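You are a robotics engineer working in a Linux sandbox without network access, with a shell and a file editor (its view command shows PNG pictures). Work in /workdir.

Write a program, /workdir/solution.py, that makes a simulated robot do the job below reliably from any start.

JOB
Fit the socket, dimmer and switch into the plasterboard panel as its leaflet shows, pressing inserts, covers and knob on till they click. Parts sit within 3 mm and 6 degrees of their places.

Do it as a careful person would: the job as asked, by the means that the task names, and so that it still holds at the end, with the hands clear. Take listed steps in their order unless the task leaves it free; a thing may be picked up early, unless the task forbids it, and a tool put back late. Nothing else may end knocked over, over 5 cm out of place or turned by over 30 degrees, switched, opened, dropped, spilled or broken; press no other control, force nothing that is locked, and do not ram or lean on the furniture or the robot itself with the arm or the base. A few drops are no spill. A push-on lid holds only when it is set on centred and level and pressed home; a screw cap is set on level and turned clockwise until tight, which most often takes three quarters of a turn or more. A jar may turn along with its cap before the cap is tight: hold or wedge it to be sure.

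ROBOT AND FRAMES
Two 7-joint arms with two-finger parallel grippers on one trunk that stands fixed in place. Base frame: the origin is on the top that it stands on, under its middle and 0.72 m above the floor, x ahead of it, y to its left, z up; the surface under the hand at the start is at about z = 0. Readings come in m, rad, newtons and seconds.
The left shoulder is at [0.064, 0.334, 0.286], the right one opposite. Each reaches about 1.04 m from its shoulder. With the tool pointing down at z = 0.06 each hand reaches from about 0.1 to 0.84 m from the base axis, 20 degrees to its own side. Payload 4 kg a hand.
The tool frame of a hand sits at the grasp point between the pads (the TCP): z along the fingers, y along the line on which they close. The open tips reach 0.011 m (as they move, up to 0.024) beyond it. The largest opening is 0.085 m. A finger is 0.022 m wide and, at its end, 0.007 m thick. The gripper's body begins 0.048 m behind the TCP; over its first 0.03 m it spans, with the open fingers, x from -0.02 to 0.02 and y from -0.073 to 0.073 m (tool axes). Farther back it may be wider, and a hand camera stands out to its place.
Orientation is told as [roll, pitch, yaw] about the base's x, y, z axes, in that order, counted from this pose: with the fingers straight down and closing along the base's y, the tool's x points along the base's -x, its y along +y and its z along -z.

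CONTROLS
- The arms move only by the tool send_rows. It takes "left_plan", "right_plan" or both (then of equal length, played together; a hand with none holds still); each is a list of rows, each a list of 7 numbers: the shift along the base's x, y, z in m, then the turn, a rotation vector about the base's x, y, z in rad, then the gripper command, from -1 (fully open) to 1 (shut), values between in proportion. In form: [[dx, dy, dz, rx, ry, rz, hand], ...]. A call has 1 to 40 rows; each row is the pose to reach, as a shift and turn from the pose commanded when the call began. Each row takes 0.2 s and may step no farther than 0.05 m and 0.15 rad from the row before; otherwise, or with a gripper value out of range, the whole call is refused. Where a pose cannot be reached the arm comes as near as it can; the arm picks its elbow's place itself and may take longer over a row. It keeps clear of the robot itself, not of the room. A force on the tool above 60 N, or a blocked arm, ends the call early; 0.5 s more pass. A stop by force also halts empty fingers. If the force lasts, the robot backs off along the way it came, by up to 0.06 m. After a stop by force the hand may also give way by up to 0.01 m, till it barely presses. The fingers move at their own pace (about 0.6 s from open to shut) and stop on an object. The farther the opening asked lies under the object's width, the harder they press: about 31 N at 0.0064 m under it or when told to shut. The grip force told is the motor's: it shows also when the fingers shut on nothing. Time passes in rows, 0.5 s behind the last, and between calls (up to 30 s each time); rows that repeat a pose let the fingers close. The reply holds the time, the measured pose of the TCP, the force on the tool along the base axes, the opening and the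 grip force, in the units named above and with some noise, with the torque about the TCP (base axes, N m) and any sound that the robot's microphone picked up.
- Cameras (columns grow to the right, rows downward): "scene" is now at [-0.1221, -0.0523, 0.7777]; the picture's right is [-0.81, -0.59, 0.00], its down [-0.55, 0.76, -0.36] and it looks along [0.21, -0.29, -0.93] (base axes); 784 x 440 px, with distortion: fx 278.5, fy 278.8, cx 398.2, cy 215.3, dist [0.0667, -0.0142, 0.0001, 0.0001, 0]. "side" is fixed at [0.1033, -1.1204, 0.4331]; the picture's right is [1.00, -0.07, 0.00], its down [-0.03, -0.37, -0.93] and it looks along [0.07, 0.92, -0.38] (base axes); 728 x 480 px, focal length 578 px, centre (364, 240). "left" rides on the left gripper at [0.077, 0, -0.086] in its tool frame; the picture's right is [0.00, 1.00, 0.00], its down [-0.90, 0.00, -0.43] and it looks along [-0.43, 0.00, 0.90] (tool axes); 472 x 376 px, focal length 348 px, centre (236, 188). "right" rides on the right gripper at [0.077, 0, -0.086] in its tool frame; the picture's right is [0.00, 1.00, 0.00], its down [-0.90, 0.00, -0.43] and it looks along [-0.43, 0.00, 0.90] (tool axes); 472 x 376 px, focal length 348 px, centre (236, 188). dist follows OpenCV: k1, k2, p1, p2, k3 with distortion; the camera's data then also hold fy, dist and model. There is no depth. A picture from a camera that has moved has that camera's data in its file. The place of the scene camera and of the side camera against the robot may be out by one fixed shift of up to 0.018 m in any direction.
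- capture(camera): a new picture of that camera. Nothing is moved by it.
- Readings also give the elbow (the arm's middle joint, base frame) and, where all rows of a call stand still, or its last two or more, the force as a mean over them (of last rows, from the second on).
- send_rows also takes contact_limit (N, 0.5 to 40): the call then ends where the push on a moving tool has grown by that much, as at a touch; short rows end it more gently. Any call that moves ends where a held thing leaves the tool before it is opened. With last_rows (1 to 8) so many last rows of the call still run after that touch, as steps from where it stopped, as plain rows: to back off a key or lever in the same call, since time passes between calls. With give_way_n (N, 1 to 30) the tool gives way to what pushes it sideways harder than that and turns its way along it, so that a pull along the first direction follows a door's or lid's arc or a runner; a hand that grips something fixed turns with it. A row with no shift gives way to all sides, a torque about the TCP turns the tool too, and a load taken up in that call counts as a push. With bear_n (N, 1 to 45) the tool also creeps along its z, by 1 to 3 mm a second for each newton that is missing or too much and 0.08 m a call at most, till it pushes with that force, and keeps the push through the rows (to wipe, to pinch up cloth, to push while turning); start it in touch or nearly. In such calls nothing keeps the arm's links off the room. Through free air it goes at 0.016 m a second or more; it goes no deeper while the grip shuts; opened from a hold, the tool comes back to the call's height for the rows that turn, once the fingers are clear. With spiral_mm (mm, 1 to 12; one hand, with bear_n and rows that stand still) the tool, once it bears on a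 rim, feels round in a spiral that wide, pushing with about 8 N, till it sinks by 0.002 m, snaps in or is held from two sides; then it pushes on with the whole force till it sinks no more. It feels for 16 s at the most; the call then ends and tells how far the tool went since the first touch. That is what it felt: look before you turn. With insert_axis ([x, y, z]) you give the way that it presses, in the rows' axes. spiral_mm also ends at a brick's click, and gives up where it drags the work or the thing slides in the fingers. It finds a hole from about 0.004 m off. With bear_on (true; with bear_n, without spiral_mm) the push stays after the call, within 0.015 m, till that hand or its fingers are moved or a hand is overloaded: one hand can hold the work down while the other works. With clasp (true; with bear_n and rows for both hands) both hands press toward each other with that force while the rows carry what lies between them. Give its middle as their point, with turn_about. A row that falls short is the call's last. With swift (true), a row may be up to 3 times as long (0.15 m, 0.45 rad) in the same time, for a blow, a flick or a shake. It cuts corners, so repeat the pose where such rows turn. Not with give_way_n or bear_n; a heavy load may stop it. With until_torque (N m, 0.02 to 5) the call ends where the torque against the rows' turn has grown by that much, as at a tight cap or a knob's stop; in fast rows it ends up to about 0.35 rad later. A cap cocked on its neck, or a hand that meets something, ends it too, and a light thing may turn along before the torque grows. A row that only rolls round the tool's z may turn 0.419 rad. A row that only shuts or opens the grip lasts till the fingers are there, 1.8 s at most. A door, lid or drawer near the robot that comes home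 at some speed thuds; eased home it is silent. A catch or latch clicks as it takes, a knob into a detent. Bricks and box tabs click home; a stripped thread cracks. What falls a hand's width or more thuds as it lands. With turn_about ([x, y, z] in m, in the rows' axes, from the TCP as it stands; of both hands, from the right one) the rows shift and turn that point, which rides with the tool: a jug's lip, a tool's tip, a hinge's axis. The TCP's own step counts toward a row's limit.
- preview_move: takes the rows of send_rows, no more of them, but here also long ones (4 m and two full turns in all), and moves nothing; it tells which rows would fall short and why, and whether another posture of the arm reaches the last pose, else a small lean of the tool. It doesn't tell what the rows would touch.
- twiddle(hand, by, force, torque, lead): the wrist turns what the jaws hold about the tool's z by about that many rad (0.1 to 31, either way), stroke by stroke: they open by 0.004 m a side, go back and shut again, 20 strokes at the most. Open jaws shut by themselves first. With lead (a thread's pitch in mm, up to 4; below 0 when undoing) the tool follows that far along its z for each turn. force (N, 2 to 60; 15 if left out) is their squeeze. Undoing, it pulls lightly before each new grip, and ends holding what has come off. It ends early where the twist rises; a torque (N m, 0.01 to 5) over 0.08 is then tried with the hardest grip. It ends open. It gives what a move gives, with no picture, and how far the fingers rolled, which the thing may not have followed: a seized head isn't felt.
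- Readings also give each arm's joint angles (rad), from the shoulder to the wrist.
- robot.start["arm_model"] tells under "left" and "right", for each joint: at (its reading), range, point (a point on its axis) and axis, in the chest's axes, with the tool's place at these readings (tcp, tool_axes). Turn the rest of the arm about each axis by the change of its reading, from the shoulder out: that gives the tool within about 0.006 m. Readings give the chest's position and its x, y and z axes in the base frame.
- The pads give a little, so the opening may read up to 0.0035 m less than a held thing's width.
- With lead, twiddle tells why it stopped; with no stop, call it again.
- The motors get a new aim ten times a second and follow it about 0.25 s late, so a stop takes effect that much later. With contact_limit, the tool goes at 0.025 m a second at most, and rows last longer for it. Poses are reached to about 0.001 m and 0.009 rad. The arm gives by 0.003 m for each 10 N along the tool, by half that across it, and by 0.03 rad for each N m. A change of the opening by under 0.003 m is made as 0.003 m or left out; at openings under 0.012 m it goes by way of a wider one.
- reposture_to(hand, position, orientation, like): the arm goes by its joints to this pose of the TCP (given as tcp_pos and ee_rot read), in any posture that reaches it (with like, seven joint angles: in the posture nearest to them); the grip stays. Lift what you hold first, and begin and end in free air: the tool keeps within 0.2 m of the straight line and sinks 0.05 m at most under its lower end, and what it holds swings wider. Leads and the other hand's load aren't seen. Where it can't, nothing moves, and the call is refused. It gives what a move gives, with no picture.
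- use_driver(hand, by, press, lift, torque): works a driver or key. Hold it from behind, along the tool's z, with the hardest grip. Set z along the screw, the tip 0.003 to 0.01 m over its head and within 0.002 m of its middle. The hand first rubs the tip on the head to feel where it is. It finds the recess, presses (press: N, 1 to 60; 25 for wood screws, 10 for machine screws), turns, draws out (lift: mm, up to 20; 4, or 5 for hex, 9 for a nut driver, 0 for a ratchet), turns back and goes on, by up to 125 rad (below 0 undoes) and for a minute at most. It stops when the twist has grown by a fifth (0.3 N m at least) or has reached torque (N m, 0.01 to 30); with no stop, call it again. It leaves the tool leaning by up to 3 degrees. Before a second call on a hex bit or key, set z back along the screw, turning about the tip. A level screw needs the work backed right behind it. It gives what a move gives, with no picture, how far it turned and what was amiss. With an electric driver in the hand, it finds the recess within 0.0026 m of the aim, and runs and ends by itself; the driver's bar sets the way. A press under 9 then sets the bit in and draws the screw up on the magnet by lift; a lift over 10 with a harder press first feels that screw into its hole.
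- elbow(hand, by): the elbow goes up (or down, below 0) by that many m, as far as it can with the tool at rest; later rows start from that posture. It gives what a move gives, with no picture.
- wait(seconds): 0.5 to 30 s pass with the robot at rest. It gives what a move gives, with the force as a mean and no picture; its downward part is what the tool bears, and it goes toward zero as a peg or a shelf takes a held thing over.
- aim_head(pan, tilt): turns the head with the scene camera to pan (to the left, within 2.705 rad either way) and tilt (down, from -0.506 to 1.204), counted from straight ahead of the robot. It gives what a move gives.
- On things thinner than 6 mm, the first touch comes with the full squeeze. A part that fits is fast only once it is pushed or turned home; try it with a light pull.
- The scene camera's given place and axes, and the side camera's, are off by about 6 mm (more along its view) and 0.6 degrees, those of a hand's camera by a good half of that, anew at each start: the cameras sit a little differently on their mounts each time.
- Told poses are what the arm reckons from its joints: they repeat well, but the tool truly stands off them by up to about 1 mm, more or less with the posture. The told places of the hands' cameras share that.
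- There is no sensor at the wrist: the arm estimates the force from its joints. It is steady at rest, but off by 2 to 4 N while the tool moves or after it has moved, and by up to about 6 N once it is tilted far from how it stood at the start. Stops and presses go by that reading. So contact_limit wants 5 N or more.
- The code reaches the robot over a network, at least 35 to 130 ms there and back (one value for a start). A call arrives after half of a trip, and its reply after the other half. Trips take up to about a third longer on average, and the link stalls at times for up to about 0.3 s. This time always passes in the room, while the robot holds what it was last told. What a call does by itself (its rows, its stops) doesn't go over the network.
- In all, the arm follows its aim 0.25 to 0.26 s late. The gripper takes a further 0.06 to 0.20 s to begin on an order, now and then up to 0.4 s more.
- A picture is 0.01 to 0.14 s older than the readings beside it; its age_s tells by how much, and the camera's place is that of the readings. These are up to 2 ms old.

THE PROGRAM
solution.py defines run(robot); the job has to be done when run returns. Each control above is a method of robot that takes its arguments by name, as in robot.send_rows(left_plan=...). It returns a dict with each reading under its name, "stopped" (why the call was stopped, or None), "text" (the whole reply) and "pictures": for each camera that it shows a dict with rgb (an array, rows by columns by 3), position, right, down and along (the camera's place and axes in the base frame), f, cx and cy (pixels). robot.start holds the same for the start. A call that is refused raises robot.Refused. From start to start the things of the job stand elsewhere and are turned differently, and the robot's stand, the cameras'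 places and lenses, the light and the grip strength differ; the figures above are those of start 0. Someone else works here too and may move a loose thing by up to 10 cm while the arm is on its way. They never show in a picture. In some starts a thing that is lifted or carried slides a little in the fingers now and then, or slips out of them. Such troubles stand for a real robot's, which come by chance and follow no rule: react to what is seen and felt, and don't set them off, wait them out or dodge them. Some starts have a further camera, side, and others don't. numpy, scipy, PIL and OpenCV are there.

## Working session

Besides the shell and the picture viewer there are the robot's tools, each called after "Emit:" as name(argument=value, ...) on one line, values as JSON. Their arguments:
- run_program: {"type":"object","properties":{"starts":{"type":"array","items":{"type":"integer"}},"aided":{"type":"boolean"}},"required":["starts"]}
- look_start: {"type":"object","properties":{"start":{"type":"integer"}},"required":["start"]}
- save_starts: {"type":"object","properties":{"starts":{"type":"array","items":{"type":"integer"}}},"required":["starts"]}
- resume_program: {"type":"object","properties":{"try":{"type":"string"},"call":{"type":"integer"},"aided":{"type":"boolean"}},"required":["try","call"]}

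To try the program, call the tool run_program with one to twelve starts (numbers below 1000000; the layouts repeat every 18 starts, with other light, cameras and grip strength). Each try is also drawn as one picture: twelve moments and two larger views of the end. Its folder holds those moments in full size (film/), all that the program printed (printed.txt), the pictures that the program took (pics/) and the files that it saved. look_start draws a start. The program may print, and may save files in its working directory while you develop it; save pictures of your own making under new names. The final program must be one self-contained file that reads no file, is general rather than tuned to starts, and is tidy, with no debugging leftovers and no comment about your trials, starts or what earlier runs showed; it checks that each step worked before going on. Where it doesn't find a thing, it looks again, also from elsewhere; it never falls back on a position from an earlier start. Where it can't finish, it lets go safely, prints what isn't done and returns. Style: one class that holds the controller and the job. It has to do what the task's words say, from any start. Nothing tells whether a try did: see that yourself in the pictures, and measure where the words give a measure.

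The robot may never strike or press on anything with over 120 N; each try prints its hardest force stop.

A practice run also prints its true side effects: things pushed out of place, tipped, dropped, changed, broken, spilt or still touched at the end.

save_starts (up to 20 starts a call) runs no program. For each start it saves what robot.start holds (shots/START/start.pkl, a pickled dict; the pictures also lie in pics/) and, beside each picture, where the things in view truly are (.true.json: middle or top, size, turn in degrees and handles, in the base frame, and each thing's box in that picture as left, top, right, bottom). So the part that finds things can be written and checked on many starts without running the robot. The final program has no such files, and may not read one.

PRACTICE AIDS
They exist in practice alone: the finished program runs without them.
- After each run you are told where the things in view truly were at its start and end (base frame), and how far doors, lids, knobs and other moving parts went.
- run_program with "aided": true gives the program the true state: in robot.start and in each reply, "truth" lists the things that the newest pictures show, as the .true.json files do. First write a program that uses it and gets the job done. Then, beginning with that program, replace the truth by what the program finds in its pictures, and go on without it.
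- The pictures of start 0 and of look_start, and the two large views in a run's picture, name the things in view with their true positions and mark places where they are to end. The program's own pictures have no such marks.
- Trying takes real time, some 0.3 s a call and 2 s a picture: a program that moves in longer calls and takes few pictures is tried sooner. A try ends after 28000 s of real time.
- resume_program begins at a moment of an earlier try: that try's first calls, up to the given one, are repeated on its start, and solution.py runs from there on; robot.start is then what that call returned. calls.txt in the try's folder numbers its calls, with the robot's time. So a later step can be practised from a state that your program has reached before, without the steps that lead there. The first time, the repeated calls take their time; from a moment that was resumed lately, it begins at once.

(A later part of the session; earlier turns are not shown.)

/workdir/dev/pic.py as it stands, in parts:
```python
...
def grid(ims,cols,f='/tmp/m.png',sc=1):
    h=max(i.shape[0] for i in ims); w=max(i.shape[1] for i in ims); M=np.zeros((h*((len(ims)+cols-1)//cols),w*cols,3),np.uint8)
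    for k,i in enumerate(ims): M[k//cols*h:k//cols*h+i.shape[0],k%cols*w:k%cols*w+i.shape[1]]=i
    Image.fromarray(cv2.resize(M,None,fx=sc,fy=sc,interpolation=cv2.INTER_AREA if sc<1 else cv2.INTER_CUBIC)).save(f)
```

```bash
cd /workdir && sed -n 1,330p src/d_job.py
```

```text
class Fitter:
    """Drives the robot and does the job.  A step that goes wrong raises RuntimeError."""

    def __init__(self, robot):
        self.robot = robot
        self.readings = dict(robot.start)
        self.shoulders = {hand: np.array([*robot.start["arm_model"][hand]["point"][0][:2],
                                          robot.start["chest position"][2]]) for hand in HANDS}
        self.hand = self.aim = self.panel = self.held = self.last_seen = None
        self.gap = FULL_OPENING
        self.sounds = ""
        self.mount = np.eye(4)
        self.skyline = np.full(MAP_SIZE, TALLEST, np.float32)
        self.loose, self.fitted, self.failed_grasps = [], [], []

    # The arm

    def call(self, control, **arguments):
        reply = control(**arguments)
        self.readings.update(reply)
        self.sounds += str(reply.get("heard") or "")
        return reply

    def tool(self):
        turn = Rotation.from_euler("xyz", self.readings[f"{self.hand}_ee_rot"]).as_rotvec()
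        return nudge([*self.readings[f"{self.hand}_tcp_pos"], *turn]) @ DOWN

    def opening(self):
        return self.readings[f"{self.hand}_opening"]

    def gripping(self, grip):
        return abs(self.opening() - grip.width) < 0.003

    def use(self, hand):
        self.hand = hand
        self.aim = self.tool()

    def polar(self, pose):
        """The wrist's radius, bearing and rise from the shoulder; the tool's twist, lean and roll."""
        x, y, rise = pose[:3, 3] - WRIST * pose[:3, 2] - self.shoulders[self.hand]
        bearing = np.arctan2(y, x)
        return np.array([np.hypot(x, y), bearing, rise, wrap(heading(pose) - bearing - np.pi),
                         np.arctan2(pose[2, 0], -pose[2, 2]), np.arcsin(pose[2, 1])])

    def from_polar(self, radius, bearing, rise, twist, lean=0.0, roll=0.0):
        wrist = self.shoulders[self.hand] + (radius * np.cos(bearing), radius * np.sin(bearing), rise)
        return tool_pose(wrist, bearing + twist + np.pi, lean, roll) @ shifted(z=WRIST)

    def strain(self, pose):
        """How awkward a pose is for the arm; infinite where it is out of reach."""
        if pose[2, 2] > -0.6:
            return np.inf
        radius, bearing, rise, twist, _, roll = self.polar(pose)
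        nearest, farthest = wrist_radii(rise)
        spare = min(radius - nearest, farthest - radius)
        if spare < 0 or abs(twist) > 2.65 or abs(bearing) > 2.3:
            return np.inf
        return (8 * max(0.012 - spare, 0) + 0.01 * twist ** 2 + 0.3 * max(abs(twist) - 2.2, 0)
                + 3 * roll ** 2)

    def rows(self, poses):
        """The poses as a plan for the hand, with turns that run on past half a circle."""
        rows, last = [], np.zeros(3)
        for pose in poses:
            shift, turn = np.split(offset(self.aim, pose), 2)
            other = turn * (1 - 2 * np.pi / max(np.linalg.norm(turn), 1e-6))
            last = min(turn, other, key=lambda way: np.linalg.norm(way - last))
            rows.append([*shift.tolist(), *last.tolist(), 1 - 2 * self.gap / FULL_OPENING])
        return {f"{self.hand}_plan": rows}

    def follow(self, poses, **options):
        """Takes the tool through the poses, and tells whether it got to the last."""
        for first in range(0, len(poses), 40):
            batch = poses[first:first + 40]
            stopped = self.call(self.robot.send_rows, **self.rows(batch), **options)["stopped"]
            arrived = not stopped and within(self.tool(), batch[-1], 0.004, 0.05)
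            pushing = not stopped and "contact_limit" in options
            self.aim = batch[-1] if arrived or pushing else self.tool()
            if self.held and ("left the tool" in str(stopped) or not self.gripping(self.held.hold.grip)):
                self.held, self.last_seen = None, self.aim
                raise RuntimeError("it slipped out of the fingers")
            if not arrived:
                return False
        return True

    def straight(self, goal, stride=0.02, **options):
        step = offset(self.aim, goal)
        count = int(max(np.linalg.norm(step[:3]) / stride, np.linalg.norm(step[3:]) / 0.1)) + 1
        poses = [moved(self.aim, step * row / count) for row in range(1, count + 1)]
        return self.follow([*poses, goal], **options)

    def rise(self, height):
        self.straight(raised(self.aim, height), 0.01)

    def lower(self, height, force=7, stride=0.002):
        """Goes straight down to a height, and tells whether it got there without that push."""
        return self.straight(raised(self.aim, height - self.aim[2, 3]), stride, contact_limit=force)

    def line_up(self, goal, point):
        """Goes to a pose nearby, then corrects the yaw and the place of a point in the tool frame."""
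        if not self.straight(goal, 0.004, contact_limit=8):
            raise RuntimeError("something is in the way")
        for _ in range(3):
            miss = offset(self.tool() @ point, goal @ point) * (1, 1, 1, 0, 0, 1)
            if np.linalg.norm(miss[:2]) < 0.00025 and abs(miss[2]) < 0.0006 and abs(miss[5]) < 0.006:
                return
            self.aim = moved(goal, -0.6 * miss)
            self.straight(goal)

    def set_gap(self, gap):
        self.gap = min(gap, FULL_OPENING)
        self.follow([self.aim, self.aim])

    def leg(self, start, end):
        """Poses, a row apart, between two sets of polar coordinates."""
        for count in itertools.count(1, 2):
            shares = np.linspace(0, 1, count + 1)
            shares = (shares + shares ** 2 * (3 - 2 * shares)) / 2
            poses = [self.from_polar(*(start + share * (end - start))) for share in shares]
            if all(within(*pair, 0.04, 0.13) for pair in zip(poses, poses[1:])):
                return poses[1:]

    def route(self, start, goal):
        """Poses that lead up, round the shoulder as low as is safe, and down to the goal."""
        points = hand_points(self.opening())
        if self.held:
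            points = np.vstack([points, carried(self.held.pose, self.held.form.edges[:, :3])])
        ends = [self.polar(pose) for pose in (start, goal)]
        for level, margin in ((0.078, 0.016), (0.098, 0.016), (0.115, 0.016), (0.115, 0.004),
                              (0.14, 0.016), (0.18, 0.016), (0.23, 0.016), (TALLEST + 0.02, 0.0)):
            tops = [end.copy() for end in ends]
            for top, pose in zip(tops, (start, goal)):
                top[2] += max(level - carried(pose, points)[:, 2].min(), 0)
                top[0] = np.clip(top[0], *wrist_radii(top[2]))
            crossing, heights = self.leg(*tops), self.obstacles(margin)
            if all(clearance(heights, carried(pose, points)) > 0.012 for pose in crossing):
                break
        return [*self.leg(ends[0], tops[0]), *crossing, *self.leg(tops[1], ends[1]), goal]

    def travel(self, goal):
        if self.follow(self.route(self.aim, goal)):
            return
        if not self.readings["stopped"]:
            self.call(self.robot.elbow, hand=self.hand, by=0.3)
            if self.follow(self.route(self.aim, goal)):
                return
        raise RuntimeError("the arm did not get there")

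    def feasible(self, poses):
        """Whether the robot says that the arm can go from where it is through these poses."""
        path = [pose for ends in zip([self.aim, *poses], poses) for pose in self.route(*ends)]
        some = path[::-(len(path) // 40 + 1)][::-1]
        return "every row is in reach" in self.call(self.robot.preview_move, **self.rows(some))["text"]

    def park(self):
        side = np.sign(self.shoulders[self.hand][1])
        self.travel(self.from_polar(0.34, 0.6 * side, TALLEST + 0.07, 0))

    # Looking

    def look(self):
        """A view from the hand's camera, with the fingers blanked out."""
        view = view_of(self.call(self.robot.capture, camera=self.hand)["pictures"][self.hand])
        view.pose = view.told @ self.mount
        fingers = np.zeros_like(view.colours)
        for solid in finger_solids(self.opening()):
            pixels = project(view, carried(self.tool(), corners(solid)))
            cv2.fillConvexPoly(fingers, cv2.convexHull(np.int32(pixels)), 1)
        view.colours[cv2.dilate(fingers, np.ones((21, 21))) > 0] = 0
        return view

    def look_at(self, point, distance, lean=0.3, twist=None):
        """A view of a point from about that far, lean and twist; None if the arm can't give one."""
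        heights, points = self.obstacles(0.02), hand_points(FULL_OPENING)
        weight, twist = (0.2, self.polar(self.aim)[3] / 2) if twist is None else (1, twist)
        standoff = shifted(*(np.array([0.33, 0, -0.944]) * distance - CAMERA))
        options = []
        for yaw, tilt in itertools.product(np.arange(24) * np.pi / 12, np.arange(-1, 5) * 0.15):
            pose = tool_pose(point, yaw, tilt) @ standoff
            cost = self.strain(pose) + 2 * abs(tilt - lean) + weight * abs(self.polar(pose)[3] - twist)
            if cost < np.inf and clearance(heights, carried(pose, points)) > 0.01:
                options.append((cost, pose))
        for _, pose in sorted(options, key=lambda option: option[0])[:5]:
            if self.feasible([pose]):
                self.gap = FULL_OPENING
                self.travel(pose)
                return self.look()
        return None

    def overviews(self):
        """Views of the bench from the head as it stands, then turned, then from the hands."""
        for pan in (None, -1.0, 0.0, 1.0):
            if pan is not None:
                self.call(self.robot.aim_head, pan=pan, tilt=1.1)
            yield view_of(self.call(self.robot.capture, camera="scene")["pictures"]["scene"])
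        for hand, x, y in itertools.product(HANDS, (0.25, 0.5), (0.0, 0.25, 0.5)):
            self.use(hand)
            view = self.look_at((x, y * np.sign(self.shoulders[hand][1]), 0), 0.5)
            self.park()
            if view:
                yield view

    def find_panel(self):
        for view in self.overviews():
            for pose in sightings(view, PANEL):
                fit = fit_edges(view, PANEL, pose, (0.006, 0.006, 0.001, 0.001, 0.001, 0.04))
                if fit and fit.support > 0.55:
                    self.panel = shifted(*fit.pose[:2, 3], 0, heading(fit.pose))
                    return
        raise RuntimeError("the panel was not found")

    def round_panel(self, radius, count):
        return np.c_[circle(2 * radius, *self.panel[:2, 3], corners=count), np.zeros(count)]

    def survey(self):
        """Looks at the panel and round it, to calibrate the camera and to find the parts."""
        requests = [(point, 0.44) for point in self.round_panel(0.25, 7)]
        requests += [(self.panel[:3, 3], *angle) for angle in (
            (0.36, 0.0, 2.2), (0.27, 0.3, 0.8), (0.36, 0.3, -0.8), (0.27, 0.0, -2.2))]
        views = []
        for request in requests:
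            view = self.look_at(*request)
            if view:
                carve(self.skyline, view)
                views.append(view)
        self.calibrate(views)
        self.skyline[:] = TALLEST
        for view in views:
            view.pose = view.told @ self.mount
            self.take_stock(view)

    def calibrate(self, views):
        """Finds together the panel's pose and how the camera sits on its mount."""
        spread = (0.008, 0.008, 0.005, 0.01, 0.01, 0.025)
        fits = [(view, fit_edges(view, PANEL, self.panel, spread)) for view in views]
        fits = [(view, fit) for view, fit in fits if fit and fit.support > 0.6 and len(fit.points) > 80]
        if len(fits) < 3:
            raise RuntimeError("the panel was not seen well enough")
        scale = np.array([0.005] * 3 + [0.008] * 3 + [0.05, 0.05, 0.2])

        def poses(values):
            return nudge(values[:6]), self.panel @ shifted(*values[6:8], yaw=values[8])

        def misses(values):
            mount, panel = poses(values)
            return np.concatenate([values / scale, *(
                ((project(view, carried(panel, fit.points), view.told @ mount) - fit.pixels)
                 * fit.normals).sum(axis=1) for view, fit in fits)])

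        self.mount, self.panel = poses(least_squares(misses, 0 * scale, x_scale=0.01, loss="soft_l1").x)

    def take_stock(self, view):
        """Brings the map and the list of loose parts up to date with a view."""
        carve(self.skyline, view)
        self.loose = [part for part in self.loose if np.mean(
            colours_at(view, carried(part.pose, part.form.spots[0][0])) & WOOD) < 0.7]
        to_panel = np.linalg.inv(self.panel)
        for kind in dict(STEPS[len(self.fitted):]):
            form = SHAPES[kind]
            for fit in detections(view, form):
                if all(abs(carried(to_panel, fit.pose[:3, 3])[:2]) < (0.17, 0.08)):
                    continue
                rivals = [part for part in self.loose if within(part.pose, fit.pose, 0.03, 4)]
                if all(part.form is form or part.merit < fit.merit for part in rivals):
                    self.forget(*rivals)
                    self.loose.append(thing(form, fit.pose, merit=fit.merit, view=view))

    def forget(self, *parts):
        self.loose = [part for part in self.loose if all(part is not gone for gone in parts)]

    def assembly(self):
        """The panel, once it is found, and the parts fitted to it."""
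        return [] if self.panel is None else [thing(PANEL, self.panel), *self.fitted]

    def obstacles(self, margin, without=None):
        """A map of heights, widened by the margin: known things by their shape, others as carved."""
        parts = self.assembly() + self.loose
        unknown = np.where(cv2.dilate(relief(parts), disc(0.012)) > 0, 0, self.skyline)
        unknown = cv2.morphologyEx(unknown, cv2.MORPH_OPEN, disc(0.008))
        known = relief([part for part in parts if part is not without])
        return cv2.dilate(np.maximum(known, unknown), disc(margin))

    def find(self, form):
        """Looks about, first where a part was lost, till a loose one of that shape is known."""
        points = [self.panel[:3, 3], *self.round_panel(0.22, 7), *self.round_panel(0.42, 10)]
        if self.last_seen is not None:
            points.insert(0, self.last_seen[:3, 3] * (1, 1, 0))
        while not any(part.form is form for part in self.loose):
            if not points:
                raise RuntimeError("it was not found")
            view = self.look_at(points.pop(0), 0.38)
            if view:
                self.take_stock(view)

    def measure(self, view, part):
        """Corrects the pose of a loose part from a view, and tells whether the view shows it."""
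        spread = (0.002, 0.002, 0.0003, 0.002, 0.002, 0.03 if part.form.period else 1e-4)
        fit = fit_edges(view, part.form, part.pose, spread)
        if fit is None or fit.support < 0.55:
            return False
        part.pose, part.view = fit.pose, view
        return True

    def fit_held(self, view, spread):
        """A fit of the part in the fingers, with the spread along and about the jaws' level axes."""
        tool = self.tool()
        axes = shifted(*carried(tool, np.array([0, 0, fingertip(self.opening())])), heading(tool))
        fit = fit_edges(view, self.held.form, tool @ self.held.pose, spread, axes)
        if fit is None:
            raise RuntimeError("it was not seen in the fingers")
        fit.pose = np.linalg.inv(tool) @ fit.pose
        return fit

    def drift(self, view, guides, seat, part):
        """The small move from where the guides are thought to be to where a view shows them.

        The part is one that stands in front of them.  With too little in sight, there is no move.
        """
        edges = np.vstack([np.c_[carried(guide.pose, guide.form.edges[:, :3]),
                                 guide.form.edges[:, 3:] @ guide.pose[:3, :3].T] for guide in guides])
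        fit = fit_edges(view, SimpleNamespace(edges=edges, solids=()), np.eye(4),
                        (0.0007, 0.0007, 0.0002, 0.001, 0.001, 0.004), seat, [*self.assembly(), part])
        return fit.pose if fit and fit.support > 0.6 and len(fit.points) > 60 else np.eye(4)

    # Planning

    def maps(self, without=None):
        return [self.obstacles(margin, without) for margin in (0.004, 0.012)]

    def effort(self, tool, maps, gap):
```

```bash
cd /workdir && sed -n 330,630p src/d_job.py; cat dev/tail.py; cat dev/pic.py dev/pics.py /tmp/h.py dev/sub.py dev/brief.sh dev/build.sh
```

```text
    def effort(self, tool, maps, gap):
        """A cost for working at a pose: for the arm's reach and for things in the hand's way."""
        strain = self.strain(tool) + self.strain(raised(tool, 0.065))
        if strain == np.inf:
            return strain
        points = carried(tool, hand_points(min(gap, FULL_OPENING)))
        tight, roomy = (max(-clearance(heights, points), 0) for heights in maps)
        return strain + 4 * (tight > 0.001) + 20 * tight + 0.3 * (roomy > 0.001) + 2 * roomy

    def habit(self, tool):
        """A cost for a grasp that has failed before, and a gain for the one that is at hand."""
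        return (2 * sum(within(tool, failed, 0.015, 0.3) for failed in self.failed_grasps)
                - 0.3 * within(self.aim, backed(tool, HOVER), 0.012, 0.2))

    def free_spots(self, part):
        """Poses on the bare bench, well within reach, where a part can be put down."""
        heights = self.obstacles(0.028, without=part)
        outline = part.form.edges[:, :3] * (1, 1, 0)
        spots = [shifted(x, y, 0, heading(part.pose))
                 for radius in (0.16, 0.22, 0.28, 0.34) for x, y, _ in self.round_panel(radius, 24)
                 if 0.3 < np.linalg.norm(self.shoulders[self.hand][:2] - (x, y)) < 0.6]
        return [spot for spot in spots if clearance(heights, carried(spot, outline)) > -0.01]

    def plans(self, part, seat):
        """The ways to take a part to its seat or, if all are poor, to a spot for a better grip."""
        form, maps, ways = part.form, self.maps(part), holds(part.form.grips)

        def efforts(pose, play):
            return np.array([self.effort(pose @ hold.grasp, maps, hold.grip.width + play) for hold in ways])

        prices = np.array([1.5 * abs(hold.lean) + 10 * np.hypot(*hold.grip.frame[:2, 3]) for hold in ways])
        suits = np.where([hold.grip.seats and abs(hold.lean) < 0.36 for hold in ways], 0, np.inf)
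        taking = efforts(part.pose, 0.018) + prices + [self.habit(part.pose @ hold.grasp) for hold in ways]
        standoff = max(form.floor + 0.003 - form.home - form.grips[0].frame[2, 3], 0)
        turn = heading(part.pose) - heading(seat)
        turns = [turn - wrap(turn, form.repeat)] if form.repeat else ROUND
        goals = [seat @ shifted(yaw=turn) for turn in turns]
        leaving = [efforts(raised(goal, standoff), 0.006) + suits for goal in goals]
        if (taking + leaving).min() > 2:
            onward = prices + np.min(leaving, axis=0)
            for spot in self.free_spots(part)[:16]:
                there = efforts(spot, 0.018)
                goals.append(spot)
                leaving.append(there + (there + onward).min() + 1)
        return [SimpleNamespace(cost=cost, part=part, hold=hold, goal=goal, final=number < len(turns))
                for number, goal in enumerate(goals) for hold, cost in zip(ways, taking + leaving[number])]

    def rightings(self, part):
        """The ways to set a fallen part on its feet or, from upside down, on its side."""
        form, maps = part.form, self.maps(part)
        upturned = part.pose[2, 2] < -0.4
        spots = [spot @ shifted(yaw=turn) for spot in self.free_spots(part)[:12] for turn in ROUND[::2]]
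        for hold in holds(form.backs if upturned else form.grips, STEEP_LEANS):
            tool, gap = part.pose @ hold.grasp, hold.grip.width + 0.018
            taking = self.effort(tool, maps, gap) + self.habit(tool) + hold.lean ** 2 + tool[2, 0] ** 2
            if taking == np.inf or abs(tool[2, 1]) > 0.45:
                continue
            for tilt in (-form.lying, form.lying) if upturned else (0,):
                rest = resting(form, nudge([0, 0, 0, *tilt * hold.grasp[:3, 1]]))
                for spot in spots:
                    cost = taking + self.effort(spot @ rest @ hold.grasp, maps, gap)
                    yield SimpleNamespace(cost=cost, part=part, hold=hold, goal=spot @ rest, final=False)

    def choose(self, form, seat):
        """The best plan for any loose part of that shape."""
        self.find(form)
        plans = [plan for part in self.loose if part.form is form
                 for plan in (self.plans(part, seat) if part.pose[2, 2] > 0.98 else self.rightings(part))
                 if plan.cost < np.inf]
        for plan in sorted(plans, key=lambda plan: plan.cost)[:40]:
            if self.feasible([plan.part.pose @ plan.hold.grasp, plan.goal @ plan.hold.grasp]):
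                return plan
        raise RuntimeError("it is out of reach")

    # Handling

    def approach(self, form, seat):
        """Brings the open hand over a part, following it if it has moved; returns the plan."""
        view = None
        for _ in range(7):
            plan = self.choose(form, seat)
            hover = backed(plan.part.pose @ plan.hold.grasp, HOVER)
            if view and plan.part.view is view and within(self.aim, hover, 0.012, 0.2):
                return plan
            self.gap = FULL_OPENING
            self.travel(hover)
            view = self.look()
            self.take_stock(view)
            if any(part is plan.part for part in self.loose) and not self.measure(view, plan.part):
                self.forget(plan.part)
                self.last_seen = plan.part.pose
        raise RuntimeError("it was not where it had been seen")

    def close_on(self, part, hold):
        self.set_gap(0.0)
        if not self.gripping(hold.grip):
            raise RuntimeError("the fingers did not close on it")
        self.held = thing(part.form, np.linalg.inv(hold.grasp), hold=hold, origin=part.pose)

    def pick_up(self, plan):
        part, grip = plan.part, plan.hold.grip
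        tips = shifted(z=fingertip(grip.width))
        self.gap = min(grip.width + 0.018, FULL_OPENING)
        self.failed_grasps.append(part.pose @ plan.hold.grasp)
        self.last_seen = part.pose
        for distance in (0.017, 0.0):
            self.line_up(backed(part.pose @ plan.hold.grasp, distance), tips)
            if not self.measure(self.look(), part):
                self.forget(part)
                raise RuntimeError("it was not between the fingers")
        self.forget(part)
        self.close_on(part, plan.hold)
        self.failed_grasps.pop()
        self.skyline[cv2.dilate(relief([part]), disc(0.012)) > 0] = 0
        self.rise(0.03)

    def backdrop(self, over):
        """A pose to the side of this one, where the held part shows against the bare bench."""
        maps, clutter = self.maps(), self.obstacles(0.05)

        def cost(pose):
            eye, middle = carried(pose, np.array([CAMERA, self.held.pose[:3, 3]]))
            behind = middle + (middle - eye) * middle[2] / (eye[2] - middle[2])
            return self.effort(pose, maps, self.held.hold.grip.width) + (clutter[tuple(cells(behind))] > 0.005)

        spots = [point - self.panel[:3, 3] for radius in (0.12, 0.18, 0.24) for point in self.round_panel(radius, 12)]
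        return min((shifted(*spot) @ over for spot in spots), key=cost)

    def sight(self, seat):
        """From over the seat, measures the held part and its place; returns the seat as seen."""
        held, form = self.held, self.held.form
        over = raised(seat, form.entry + 0.018)
        self.travel(over @ np.linalg.inv(held.pose))
        view = self.look()
        fit = self.fit_held(view, FIRM)
        if fit.support < 0.85 or not within(fit.pose, held.pose, 0.0018, 0.025):
            self.travel(self.backdrop(self.aim))
            view = self.look()
            held.pose = max((self.fit_held(view, spread) for spread in (FIRM, SLID)),
                            key=lambda fit: fit.support).pose
            fit = self.fit_held(view, FIRM)
            if fit.support < 0.66:
                raise RuntimeError("it was not seen in the fingers")
            self.travel(over @ np.linalg.inv(fit.pose))
            view = self.look()
        held.pose = fit.pose
        guides = [part for part in self.fitted if part.form is SHAPES.get(form.guide)] or self.assembly()
        return self.drift(view, guides, seat, thing(form, self.tool() @ held.pose)) @ seat

    def wiggle(self):
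        """Rubs round in a small circle, bearing down lightly."""
        middle = raised(self.aim, self.tool()[2, 3] - self.aim[2, 3] - 0.0025)
        self.follow([middle, *(shifted(x, y) @ middle for diameter in (0.002, 0.0034)
                               for x, y in circle(diameter, corners=10)), middle, middle])

    def spiral(self):
        self.follow([self.aim] * 5, bear_n=10, spiral_mm=4, insert_axis=[0, 0, -1])

    def lower_in(self, seat):
        """Lowers the held part into its seat till it or the fingers touch; tells if it went in."""
        form, goal = self.held.form, seat @ np.linalg.inv(self.held.pose)
        self.line_up(raised(goal, form.mouth + 0.003), self.held.pose)
        for search in (None, self.wiggle, self.spiral):
            if search:
                search()
            self.lower(goal[2, 3] - 0.004)
            if self.tool()[2, 3] < goal[2, 3] + form.inside:
                return True
        return False

    def let_go(self):
        grip, self.held = self.held.hold.grip, None
        self.set_gap(grip.width + 0.007)

    def regrip(self, part):
        """Takes a part that rests in its seat so high up that it can go home in the fingers."""
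        maps = self.maps()
        hold = min(holds(part.form.regrips), key=lambda hold: 3 * abs(hold.lean) + self.effort(
            raised(part.pose @ hold.grasp, 0.002), maps, hold.grip.width + 0.006))
        tool, reach = part.pose @ hold.grasp, fingertip(hold.grip.width)
        self.travel(raised(tool, 0.03))
        self.line_up(raised(tool, 0.002), shifted(z=reach))
        self.lower(self.aim[2, 3] - 0.012, stride=0.001)
        self.rise(reach - fingertip(self.opening()) + 0.0025)
        self.close_on(part, hold)

    def set_square(self, seat):
        """Turns the held part in its seat till a view shows it square."""
        for _ in range(3):
            seen = self.tool() @ self.fit_held(self.look(), SPUN).pose
            turn = offset(seen, seat)[5]
            if abs(turn) < 0.008:
                return
            self.follow([seat @ shifted(yaw=turn) @ np.linalg.inv(seat) @ self.aim] * 3)

    def clicked(self):
        """Whether a snap was heard, and no pop after it."""
        return self.sounds.rfind("snap") > self.sounds.rfind("pop")

    def put_in(self, nominal):
        form = self.held.form
        self.sounds = ""
        for _ in range(3):
            seat = self.sight(nominal)
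            if self.lower_in(seat):
                break
            self.rise(form.entry + 0.01 - form.mouth)
        else:
            raise RuntimeError("it did not go in")
        if form.spins and not self.clicked():
            self.set_square(seat)
        if form.regrips and not self.clicked():
            self.let_go()
            self.rise(0.03)
            self.regrip(thing(form, seat))
        for force in (22, 30, 38):
            if form.clicks and not self.clicked():
                self.lower(self.aim[2, 3] - 0.03, force, 0.0015)
        self.let_go()
        self.rise(0.045)
        self.set_gap(FULL_OPENING)
        self.inspect(thing(form, nominal))

    def inspect(self, part):
        """Counts a part as fitted if it clicked, where it should, and a view shows it in place."""
        view, form = self.look(), part.form
        seat = self.drift(view, self.assembly(), part.pose, part) @ part.pose
        spread = (0.0015, 0.0015, 0.002, 0.02, 0.02, 0.03 if form.period else 1e-4)
        fit = fit_edges(view, form, seat, spread, screens=self.assembly())
        self.last_seen = part.pose
        if fit is None or fit.support < 0.6:
            raise RuntimeError("it was not seen in its place")
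        x, y, z, _, _, turn = offset(seat, fit.pose)
        astray = np.hypot(x, y) > 0.003 or z > min(form.inside, 0.003) or abs(turn) > form.play
        if astray or form.clicks and not self.clicked():
            self.loose.append(thing(form, fit.pose, merit=2, view=view))
            raise RuntimeError("it is not home")
        self.fitted.append(part)

    def put_down(self, spot):
        form, goal = self.held.form, spot @ np.linalg.inv(self.held.pose)
        self.travel(raised(goal, 0.03))
        self.lower(goal[2, 3] - 0.003)
        self.let_go()
        self.straight(backed(self.aim, HOVER), 0.01)
        self.loose.append(thing(form, spot, merit=2, view=None))

    def recover(self):
        """Frees the hand after a step has gone wrong, and puts down what it holds."""
        if not self.held:
            self.set_gap(self.opening() + 0.008 if self.opening() > 0.02 else self.gap)
        self.rise(max(0.16 - self.aim[2, 3], 0))
        if self.held:
            part = thing(self.held.form, self.tool() @ self.held.pose)
            maps, gap = self.maps(), self.held.hold.grip.width + 0.006
            grasp = np.linalg.inv(self.held.pose)
            spots = [self.held.origin, *self.free_spots(part)]
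            self.put_down(min(spots, key=lambda spot: self.effort(spot @ grasp, maps, gap)))

    # The job

    def fit(self, kind, gang):
        form = SHAPES[kind]
        for _ in range(6):
            try:
                if self.held:
                    self.recover()
                plan = self.approach(form, self.panel @ shifted(GANGS[gang], 0, form.home))
                self.pick_up(plan)
                if plan.final:
                    self.put_in(plan.goal)
                    return True
                self.put_down(plan.goal)
            except (RuntimeError, self.robot.Refused) as trouble:
                print(f"{kind}: {trouble}")
                self.recover()
        return False

    def work(self):
        try:
            for hand in HANDS:
                self.use(hand)
                self.park()
            self.find_panel()
            self.use(min(HANDS, key=lambda hand: np.linalg.norm(self.shoulders[hand] - self.panel[:3, 3])))
            self.survey()
            for step in STEPS:
                if not self.fit(*step):
                    break
            self.park()
        except (RuntimeError, self.robot.Refused) as trouble:
            print(trouble)
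        if len(self.fitted) < len(STEPS):
            print("Not fitted:", ", ".join(kind for kind, _ in STEPS[len(self.fitted):]))


def run(robot):
    Fitter(robot).work()


# ---- dev logging
import functools, time as _time, traceback, pickle
np.set_printoptions(precision=1, suppress=True, linewidth=220)
_log = open("log.txt", "w", buffering=1)
def L(*a): print(*a, file=_log)
def _mm(p): return f"{p[:3, 3] * 1000} {np.degrees(heading(p)):.1f}"
def _d(a, b):
    o = offset(a, b); return f"{o[:3]*1000} {np.round(o[3:]*1000)}"
def _name(form): return next((k for k, v in SHAPES.items() if v is form), "panel")
def _wrap(name, after=None, before=None):
    orig = getattr(Fitter, name)
    @functools.wraps(orig)
    def f(s, *a, **k):
        pre = before(s, *a, **k) if before else None
        r = orig(s, *a, **k)
        if after: after(s, r, pre, *a, **k)
        return r
    setattr(Fitter, name, f)
_n = [0, 0]
def _call(s, r, pre, control, **k):
    _n[0] += 1
    if "camera" in k: _n[1] += 1
    opts = {x: y for x, y in k.items() if not x.endswith("_plan")}
    if r.get("stopped") or r.get("heard"):
        L(f"   #{_n[0]} t={r['time']:.0f}", opts, "z=%.1f tip=%.1f" % (s.tool()[2, 3] * 1000, 1000 * carried(s.tool(), np.array([[x, 0, fingertip(s.opening())] for x in (-0.011, 0.011)]))[:, 2].min()), "F", r.get(s.hand + "_ft_force"), "w", s.opening(), str(r.get("stopped")).split("): ")[-1][:40], r.get("heard") or "")
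_wrap("call", _call)
def _follow(s, r, pre, poses, **k):
    if not r and not s.readings["stopped"]: L("   SHORT", _d(s.tool(), poses[-1]), np.round(s.polar(poses[-1]), 2).tolist(), s.readings[s.hand + "_joint angles"], "F", s.readings[s.hand + "_ft_force"], s.readings["text"][-200:].replace("\n", " | "))
_wrap("follow", _follow)
_wrap("travel", lambda s, r, pre, g: L(f"  travel #{_n[0]}", _mm(g), np.round(s.polar(g), 2).tolist(), "j", np.round(s.readings[s.hand + "_joint angles"], 1)))
_wrap("route", lambda s, r, pre, a, b: setattr(s, "_top", max(p[2, 3] for p in r)))
_wrap("feasible", lambda s, r, pre, p: r or L("  infeasible", [np.round(s.polar(q), 2).tolist() for q in p], s.readings["text"].split("(", 1)[-1][:120].replace("\n", " ")))
_wrap("calibrate", lambda s, r, pre, v: L("calibrated", s.hand, len(v), _mm(s.panel), _d(np.eye(4), s.mount)))
def _survey(s, r, pre):
    L("loose", [(_name(p.form), *np.round(p.pose[:2, 3] * 1000).tolist()) for p in s.loose])
    pickle.dump(dict(hand=s.hand, shoulders=s.shoulders, panel=s.panel, mount=s.mount, skyline=s.skyline.astype(np.float16), aim=s.aim, loose=[(_name(p.form), p.pose) for p in s.loose]), open("state.pkl", "wb"))
    cv2.imwrite(f"map_{s.hand}.png", np.uint8(np.clip(s.obstacles(0.0) / 0.28, 0, 1) ** 0.6 * 255)[::-1, ::-1])
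_wrap("survey", _survey)
_wrap("choose", lambda s, r, pre, *a: L("  plan", _name(r.part.form), _mm(r.part.pose), "cost %.2f" % r.cost, "turn %.0f lean %.2f" % (np.degrees(heading(r.hold.grasp)), r.hold.lean), "final" if r.final else ("RELAY", _mm(r.goal))))
_wrap("fit", lambda s, r, pre, *a: L("==", a, r, "t=%.0f" % s.readings["time"], f"#{_n[0]}"), lambda s, *a: L("== start", a))
_wrap("measure", lambda s, r, pre, v, p: L("  measure", r, _d(pre, p.pose), "sup %.2f" % _last[0]), lambda s, v, p: p.pose)
_wrap("fit_held", lambda s, r, pre, v, sp: L("  held", "SLID" if sp is SLID else "", _d(s.tool() @ s.held.pose, s.tool() @ r.pose), "sup %.2f" % r.support, "top %.2f" % s._top))
_wrap("wiggle", lambda s, r, pre: L("  WIGGLE sank %.1f" % ((pre - s.tool()[2, 3]) * 1000), s.readings[s.hand + "_ft_force"]), lambda s: s.tool()[2, 3])
_wrap("drift", lambda s, r, pre, v, g, seat, o: L("  drift", len(g), _d(seat, r @ seat), "sup %.2f n %d" % tuple(_last[:2])))
_wrap("lower_in", lambda s, r, pre, seat: L("  lower_in", r, _d(seat, s.tool() @ s.held.pose)))
_wrap("inspect", lambda s, r, pre, p: L("  inspect", _d(p.pose, _last[2]), "sup %.2f n %d" % tuple(_last[:2])))
_wrap("recover", None, lambda s: L("  RECOVER", f"#{_n[0]} pic {_n[1]}", "held" if s.held else "", "w", s.opening(), _mm(s.tool()), "sup %.2f" % _last[0], traceback.format_exc().strip().split("\n")[-1]))
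_last = [0, 0, None]
_fit_edges = fit_edges
def fit_edges(*a, **k):
    r = _fit_edges(*a, **k)
    _last[:] = (r.support, len(r.points), r.pose) if r else (-1, 0, None)
    return r
import sys,json,glob
from PIL import Image
exec(''.join(open(f'/workdir/src/{n}.py').read() for n in('a_head','b_shapes','c_vision','d_job')))
np.set_printoptions(precision=2,suppress=True,linewidth=200)
def loadpic(f):
    p=json.load(open(f[:-4]+'.json')); p['rgb']=np.array(Image.open(f).convert('RGB')); return p
def loadview(f):
    p=loadpic(f); v=view_of(p); v.rgb=p['rgb']; return v
PAL=np.zeros((128,3),np.uint8)
for k,c in{WOOD:(190,160,110),PALE:(255,255,255),DARK:(70,70,70),GREEN:(0,200,0),ORANGE:(255,90,0),BLUE:(0,0,255),OTHER:(255,0,255)}.items(): PAL[k]=c
def grid(ims,cols,f='/tmp/m.png',sc=1):
    h=max(i.shape[0] for i in ims); w=max(i.shape[1] for i in ims); M=np.zeros((h*((len(ims)+cols-1)//cols),w*cols,3),np.uint8)
    for k,i in enumerate(ims): M[k//cols*h:k//cols*h+i.shape[0],k%cols*w:k%cols*w+i.shape[1]]=i
    Image.fromarray(cv2.resize(M,None,fx=sc,fy=sc,interpolation=cv2.INTER_AREA if sc<1 else cv2.INTER_CUBIC)).save(f)
import sys
exec(open('/workdir/dev/pic.py').read())
def nth(run,n):
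    return sorted(glob.glob(f'/workdir/runs/{run}/pics/*_right.png')+glob.glob(f'/workdir/runs/{run}/pics/*_left.png')+glob.glob(f'/workdir/runs/{run}/pics/*_scene.png'))
def bycall(run,call):
    import re
    caps=[int(l.split()[0]) for l in open(f'/workdir/runs/{run}/calls.txt') if 'capture' in l]
    fs=[f for f in nth(run,0) if not f.split('/')[-1].startswith('000')]
    k=min(range(len(caps)),key=lambda i:abs(caps[i]-call))
    return fs[k]
if __name__=='__main__':
    ims=[]
    for a in sys.argv[1:]:
        run,calls=a.split(':')
        for c in calls.split(','):
            f=bycall(run,int(c)); print(f); ims.append(np.array(Image.open(f).convert('RGB')))
    grid(ims,3)
import sys; sys.path.insert(0,'dev')
exec(open('dev/pics.py').read().split("if __name__")[0])
import pickle
CAM=np.eye(4); 
a=np.arcsin(0.43); 
def tool_of(v):
    c=np.eye(4); c[:3,0]=[0,1,0]; c[:3,2]=[-0.4329,0,0.9014]; c[:3,1]=np.cross(c[:3,2],c[:3,0]); c[:3,3]=[0.077,0,-0.086]
    return v.told@np.linalg.inv(c)
def blank(v,tool,w,k=21):
    fingers = np.zeros_like(v.colours)
    for solid in finger_solids(w):
        cv2.fillConvexPoly(fingers, cv2.convexHull(np.int32(project(v, carried(tool, corners(solid))))), 1)
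    v.colours[cv2.dilate(fingers, np.ones((k, k))) > 0] = 0
def draw(v,form,pose,fit=None,sc=2):
    im=cv2.resize(v.rgb,None,fx=sc,fy=sc,interpolation=cv2.INTER_CUBIC)
    for p in project(v,carried(pose,form.edges[:,:3])): cv2.circle(im,tuple(np.int32((p+0.5)*sc)),1,(0,0,255),-1)
    if fit:
        for p in fit.pixels: cv2.circle(im,tuple(np.int32((p+0.5)*sc)),2,(255,0,0),-1)
    return im
if __name__=='__main__':
  ims=[]
  for run,call,kind,turn,lean in (('021_start5',281,'socket cover',-90,0),('021_start7',242,'socket cover',180,0),('021_start6',307,'switch rocker',0,-.35),('021_start7',339,'switch rocker',0,-.35)):
    st=pickle.load(open(f'runs/{run}/state.pkl','rb'))
    v=loadview(bycall(run,call)); v.pose=v.told@st['mount']; tool=tool_of(v); form=SHAPES[kind]
    blank(v,tool,.055)
    g=SimpleNamespace(width=.055,point=(0,0,.006),turn=np.radians(turn))
    pose=tool@np.linalg.inv(grasp_pose(g,lean))
    axes = shifted(*carried(tool, np.array([0, 0, fingertip(.055)])), heading(tool))
    for spread in ((0.0015, 0.0005, 0.001, 0.005, 0.02, 0.01),(0.006, 0.001, 0.006, 0.02, 0.15, 0.03)):
        fit=fit_edges(v,form,pose,spread,axes); o=offset(pose,fit.pose); print(run,o*1000,fit.support,len(fit.points))
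    ims.append(draw(v,form,pose,fit,3)[420:1050,350:1080])
  grid(ims,2)
def sub(path, a, b, n=1):
    s=open(path).read(); assert a in s, a; open(path,'w').write(s.replace(a,b,n))
def between(path, a, b, new):
    s=open(path).read(); i=s.index(a); j=s.index(b,i); open(path,'w').write(s[:i]+new+s[j:])
A,B,C,D,T='src/a_head.py','src/b_shapes.py','src/c_vision.py','src/d_job.py','dev/tail.py'
#!/bin/bash
for d in /workdir/runs/$1_start*; do echo "-- $(basename $d)"; grep -h "RECOVER\|SHORT\|WIGGLE\|pop\|RELAY.*cost -\|spiral" $d/log.txt | sed 's/RuntimeError: //; s/the force on.*much//' | cut -c1-150 | head -${2:-8}; done
#!/bin/bash
cd /workdir
cat src/a_head.py src/b_shapes.py src/c_vision.py src/d_job.py > solution.py
[ "$1" = final ] || cat dev/tail.py >> solution.py
python -c "import ast;ast.parse(open('solution.py').read())" && wc -l solution.py
```

Emit:
resume_program(try="021_start9", call=34)

```text
start 9: the program crashed; ended at 175 s after 41 calls; force stops 0; side effects: none; picture: runs/026_start9/film.png
truly, at the start (base frame, m): wall box middle [0.149, -0.064, 0.024], turned -121.0 degrees; wall box middle [0.277, -0.059, 0.024], turned -111.0 degrees; wall box middle [0.413, -0.004, 0.024], turned -113.0 degrees; triple frame middle [0.436, -0.274, 0.006], turned -106.0 degrees; socket insert middle [0.516, -0.481, 0.02], turned -106.0 degrees; dimmer insert middle [0.148, -0.511, 0.028], turned -119.0 degrees; switch insert middle [0.315, -0.532, 0.02], turned -101.0 degrees; socket cover middle [0.113, 0.061, 0.007], turned -119.0 degrees; dimmer cover middle [0.168, -0.633, 0.007], turned -102.0 degrees; switch rocker middle [0.31, 0.039, 0.007], turned -98.0 degrees; dimmer knob middle [0.371, -0.652, 0.008], turned -104.0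 degrees; panel leaflet middle [0.629, -0.173, 0.133], turned -89.0 degrees; worn stator middle [0.34, 0.155, 0.05], turned -90.0 degrees; wing nut middle [0.43, 0.17, 0.012], turned -120.0 degrees; new stator middle [0.24, 0.16, 0.05], turned -90.0 degrees; wing nut middle [0.43, 0.245, 0.012], turned -70.0 degrees
truly, at the end (base frame, m): wall box middle [0.149, -0.064, 0.024], turned -121.0 degrees; wall box middle [0.277, -0.059, 0.024], turned -111.0 degrees; wall box middle [0.438, -0.07, 0.033], turned 46.0 degrees; triple frame middle [0.436, -0.274, 0.006], turned -106.0 degrees; socket insert middle [0.445, -0.566, 0.026], turned -60.0 degrees; dimmer insert middle [0.148, -0.511, 0.028], turned -119.0 degrees; switch insert middle [0.315, -0.532, 0.02], turned -101.0 degrees; socket cover middle [0.113, 0.061, 0.007], turned -119.0 degrees; dimmer cover middle [0.168, -0.633, 0.007], turned -102.0 degrees; switch rocker middle [0.31, 0.039, 0.007], turned -98.0 degrees; dimmer knob middle [0.371, -0.652, 0.008], turned -104.0 degrees; scrap tray middle [0.275, 0.545, 0.018], turned -90.0 degrees; outlet flange middle [0.405, 0.375, 0.027], turned -87.0 degrees; panel leaflet middle [0.642, -0.157, 0.133], turned -85.0 degrees; pump leaflet middle [0.649, 0.335, 0.133], turned -90.0 degrees; wing nut middle [0.43, 0.245, 0.012], turned -70.0 degrees
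wall box no plan 10.6
Traceback (most recent call last):
  File "solution.py", line 1314, in run
    part = turn_to(s, part, form.backs, (np.pi,)); shots(s, part, rec)
  File "solution.py", line 1295, in turn_to
    else: raise RuntimeError("no plan %.1f" % min(p.cost for p in P))
                                              ~~~^^^^^^^^^^^^^^^^^^^
ValueError: min() iterable argument is empty
```

```bash
cd /workdir && cat runs/026_start9/log.txt | cut -c1-200; ls runs/026_start9/pics | tail; tail -45 runs/026_start9/calls.txt | head -60
```

```text
turn wall box 0.93 0.70
  travel #2 [376.4 -42.5 104.7] -133.5 [0.23, 0.67, 0.06, 0.14, 0.7, 0.0] j [ 0.   0.7 -0.9  2.5  2.6  0.7 -2.3]
  travel #9 [417.8 -44.4  75.8] -43.5 [0.49, 1.18, -0.01, 1.2, -0.87, -0.0] j [ 0.8  1.  -0.7  1.7  1.3  1.6  0.3]
  travel #14 [405.2 -86.6 129.9] -150.0 [0.33, 0.64, 0.14, -0.12, 0.3, 0.0] j [ 0.3  0.4 -0.4  2.1  0.5  0.4 -0.6]
  travel #17 [ 423.3 -131.   113.6] -105.0 [0.32, 0.09, 0.08, 1.21, 0.6, 0.0] j [-0.6  0.8 -1.1  2.2  0.8  0.2  0.4]
  travel #20 [427.5 -43.4 135. ] 120.0 [0.47, 0.76, 0.16, -1.81, 0.15, 0.0] j [ 0.4  0.7 -0.6  1.7  0.5  1.  -2.2]
  RECOVER #21 pic 3  w 0.0853 [427.5 -43.3 135.2] 120.2 sup 0.00 RuntimeError: no plan 10.6
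turn socket insert 0.09 0.20
  travel #25 [ 499.6 -476.4  117.9] 164.3 [0.4, -0.33, 0.14, 0.06, 0.2, 0.0] j [-0.7  0.6 -0.6  1.9  0.6  0.6 -0.5]
  travel #29 [ 469.6 -552.3   77.1] -150.7 [0.63, -0.17, -0.01, 0.68, -0.88, -0.0] j [-0.4  1.2 -0.4  1.1  0.8  1.8  0.3]
  travel #34 [ 409.7 -545.6  122.1] 150.0 [0.32, -0.56, 0.13, 0.04, 0.3, 0.0] j [-0.4  0.4  0.2  2.2 -0.3  0.3  0.4]
  travel #37 [ 378.  -566.1  105.8] 180.0 [0.28, -1.03, 0.08, 1.03, 0.6, 0.0] j [-1.7  0.7 -0.9  2.4 -0.2 -0.   1.2]
  travel #40 [ 458.2 -543.4  127.1] 60.0 [0.46, -0.39, 0.15, -1.7, 0.15, 0.0] j [-0.5  0.6 -0.2  1.7  0.3  0.9 -2. ]
066_right.json
066_right.png
070_right.json
070_right.png
088_right.json
088_right.png
091_right.json
091_right.png
095_right.json
095_right.png
31 66.0 s capture
32 66.3 s preview_move
33 69.8 s send_rows
34 69.8 s capture
35 70.9 s preview_move
36 78.1 s send_rows
37 82.3 s send_rows
38 83.3 s send_rows
39 84.3 s send_rows
40 85.2 s send_rows
41 86.6 s send_rows
42 88.2 s send_rows
43 97.7 s send_rows
44 101.9 s send_rows
45 103.5 s send_rows
46 105.7 s send_rows
47 106.0 s preview_move
48 114.0 s send_rows
49 114.1 s capture
50 114.2 s preview_move
51 117.2 s send_rows
52 117.3 s capture
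53 117.7 s preview_move
54 126.5 s send_rows
55 126.5 s capture
56 127.7 s send_rows
57 129.0 s send_rows
58 130.3 s preview_move
59 136.7 s send_rows
60 140.8 s send_rows
61 142.7 s send_rows
62 144.1 s send_rows
63 148.3 s send_rows
64 152.5 s send_rows
65 154.5 s send_rows
66 156.7 s send_rows
67 156.9 s preview_move
68 163.7 s send_rows
69 163.8 s capture
70 164.0 s preview_move
71 166.7 s send_rows
72 166.7 s capture
73 167.1 s preview_move
74 175.1 s send_rows
75 175.2 s capture
```

View /workdir/runs/026_start9/film.png

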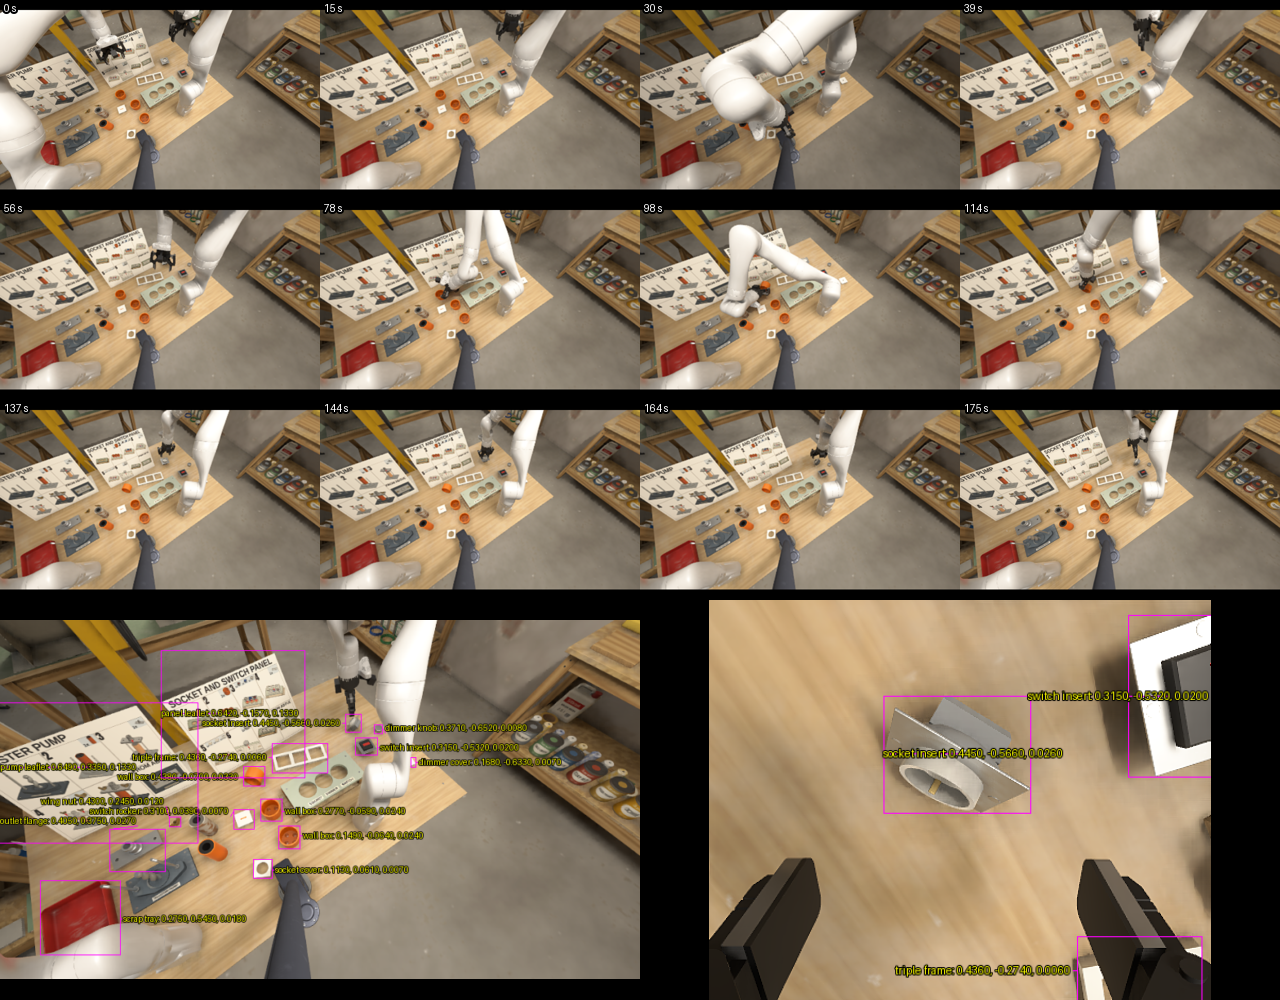

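```bash
cd /workdir && python dev/pics.py 026_start9:49,52,55,69,72,75; cat runs/026_start9/printed.txt | head; ls runs/026_start9/film
```

```text
wall box no plan 10.6
Traceback (most recent call last):
  File "solution.py", line 1314, in run
    part = turn_to(s, part, form.backs, (np.pi,)); shots(s, part, rec)
  File "solution.py", line 1295, in turn_to
    else: raise RuntimeError("no plan %.1f" % min(p.cost for p in P))
00_0s.png
01_15s.png
02_30s.png
03_39s.png
04_56s.png
05_78s.png
06_98s.png
07_114s.png
08_137s.png
09_144s.png
10_164s.png
11_175s.pngTraceback (most recent call last):
  File "/workdir/dev/pics.py", line 16, in <module>
    f=bycall(run,int(c)); print(f); ims.append(np.array(Image.open(f).convert('RGB')))
  File "/workdir/dev/pics.py", line 10, in bycall
    return fs[k]
           ~~^^^
IndexError: list index out of range
```

View /tmp/m.png

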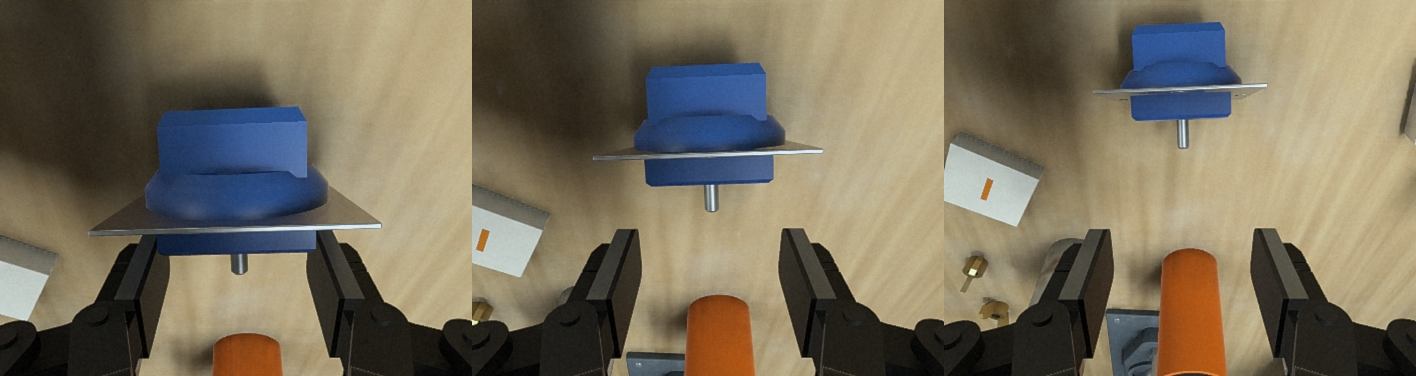

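```bash
cd /workdir && ls runs/026_start9/pics; python - <<'E'
exec(open('dev/pic.py').read())
fs=sorted(glob.glob('runs/026_start9/pics/*_right.png'))[-6:]
grid([np.array(Image.open(f).convert('RGB')) for f in fs]+[cv2.resize(np.array(Image.open('runs/026_start9/film/'+f).convert('RGB')),(472,265)) for f in('05_78s.png','06_98s.png','07_114s.png')],3)
E
```

```text
043_right.json
043_right.png
063_right.json
063_right.png
066_right.json
066_right.png
070_right.json
070_right.png
088_right.json
088_right.png
091_right.json
091_right.png
095_right.json
095_right.png
```

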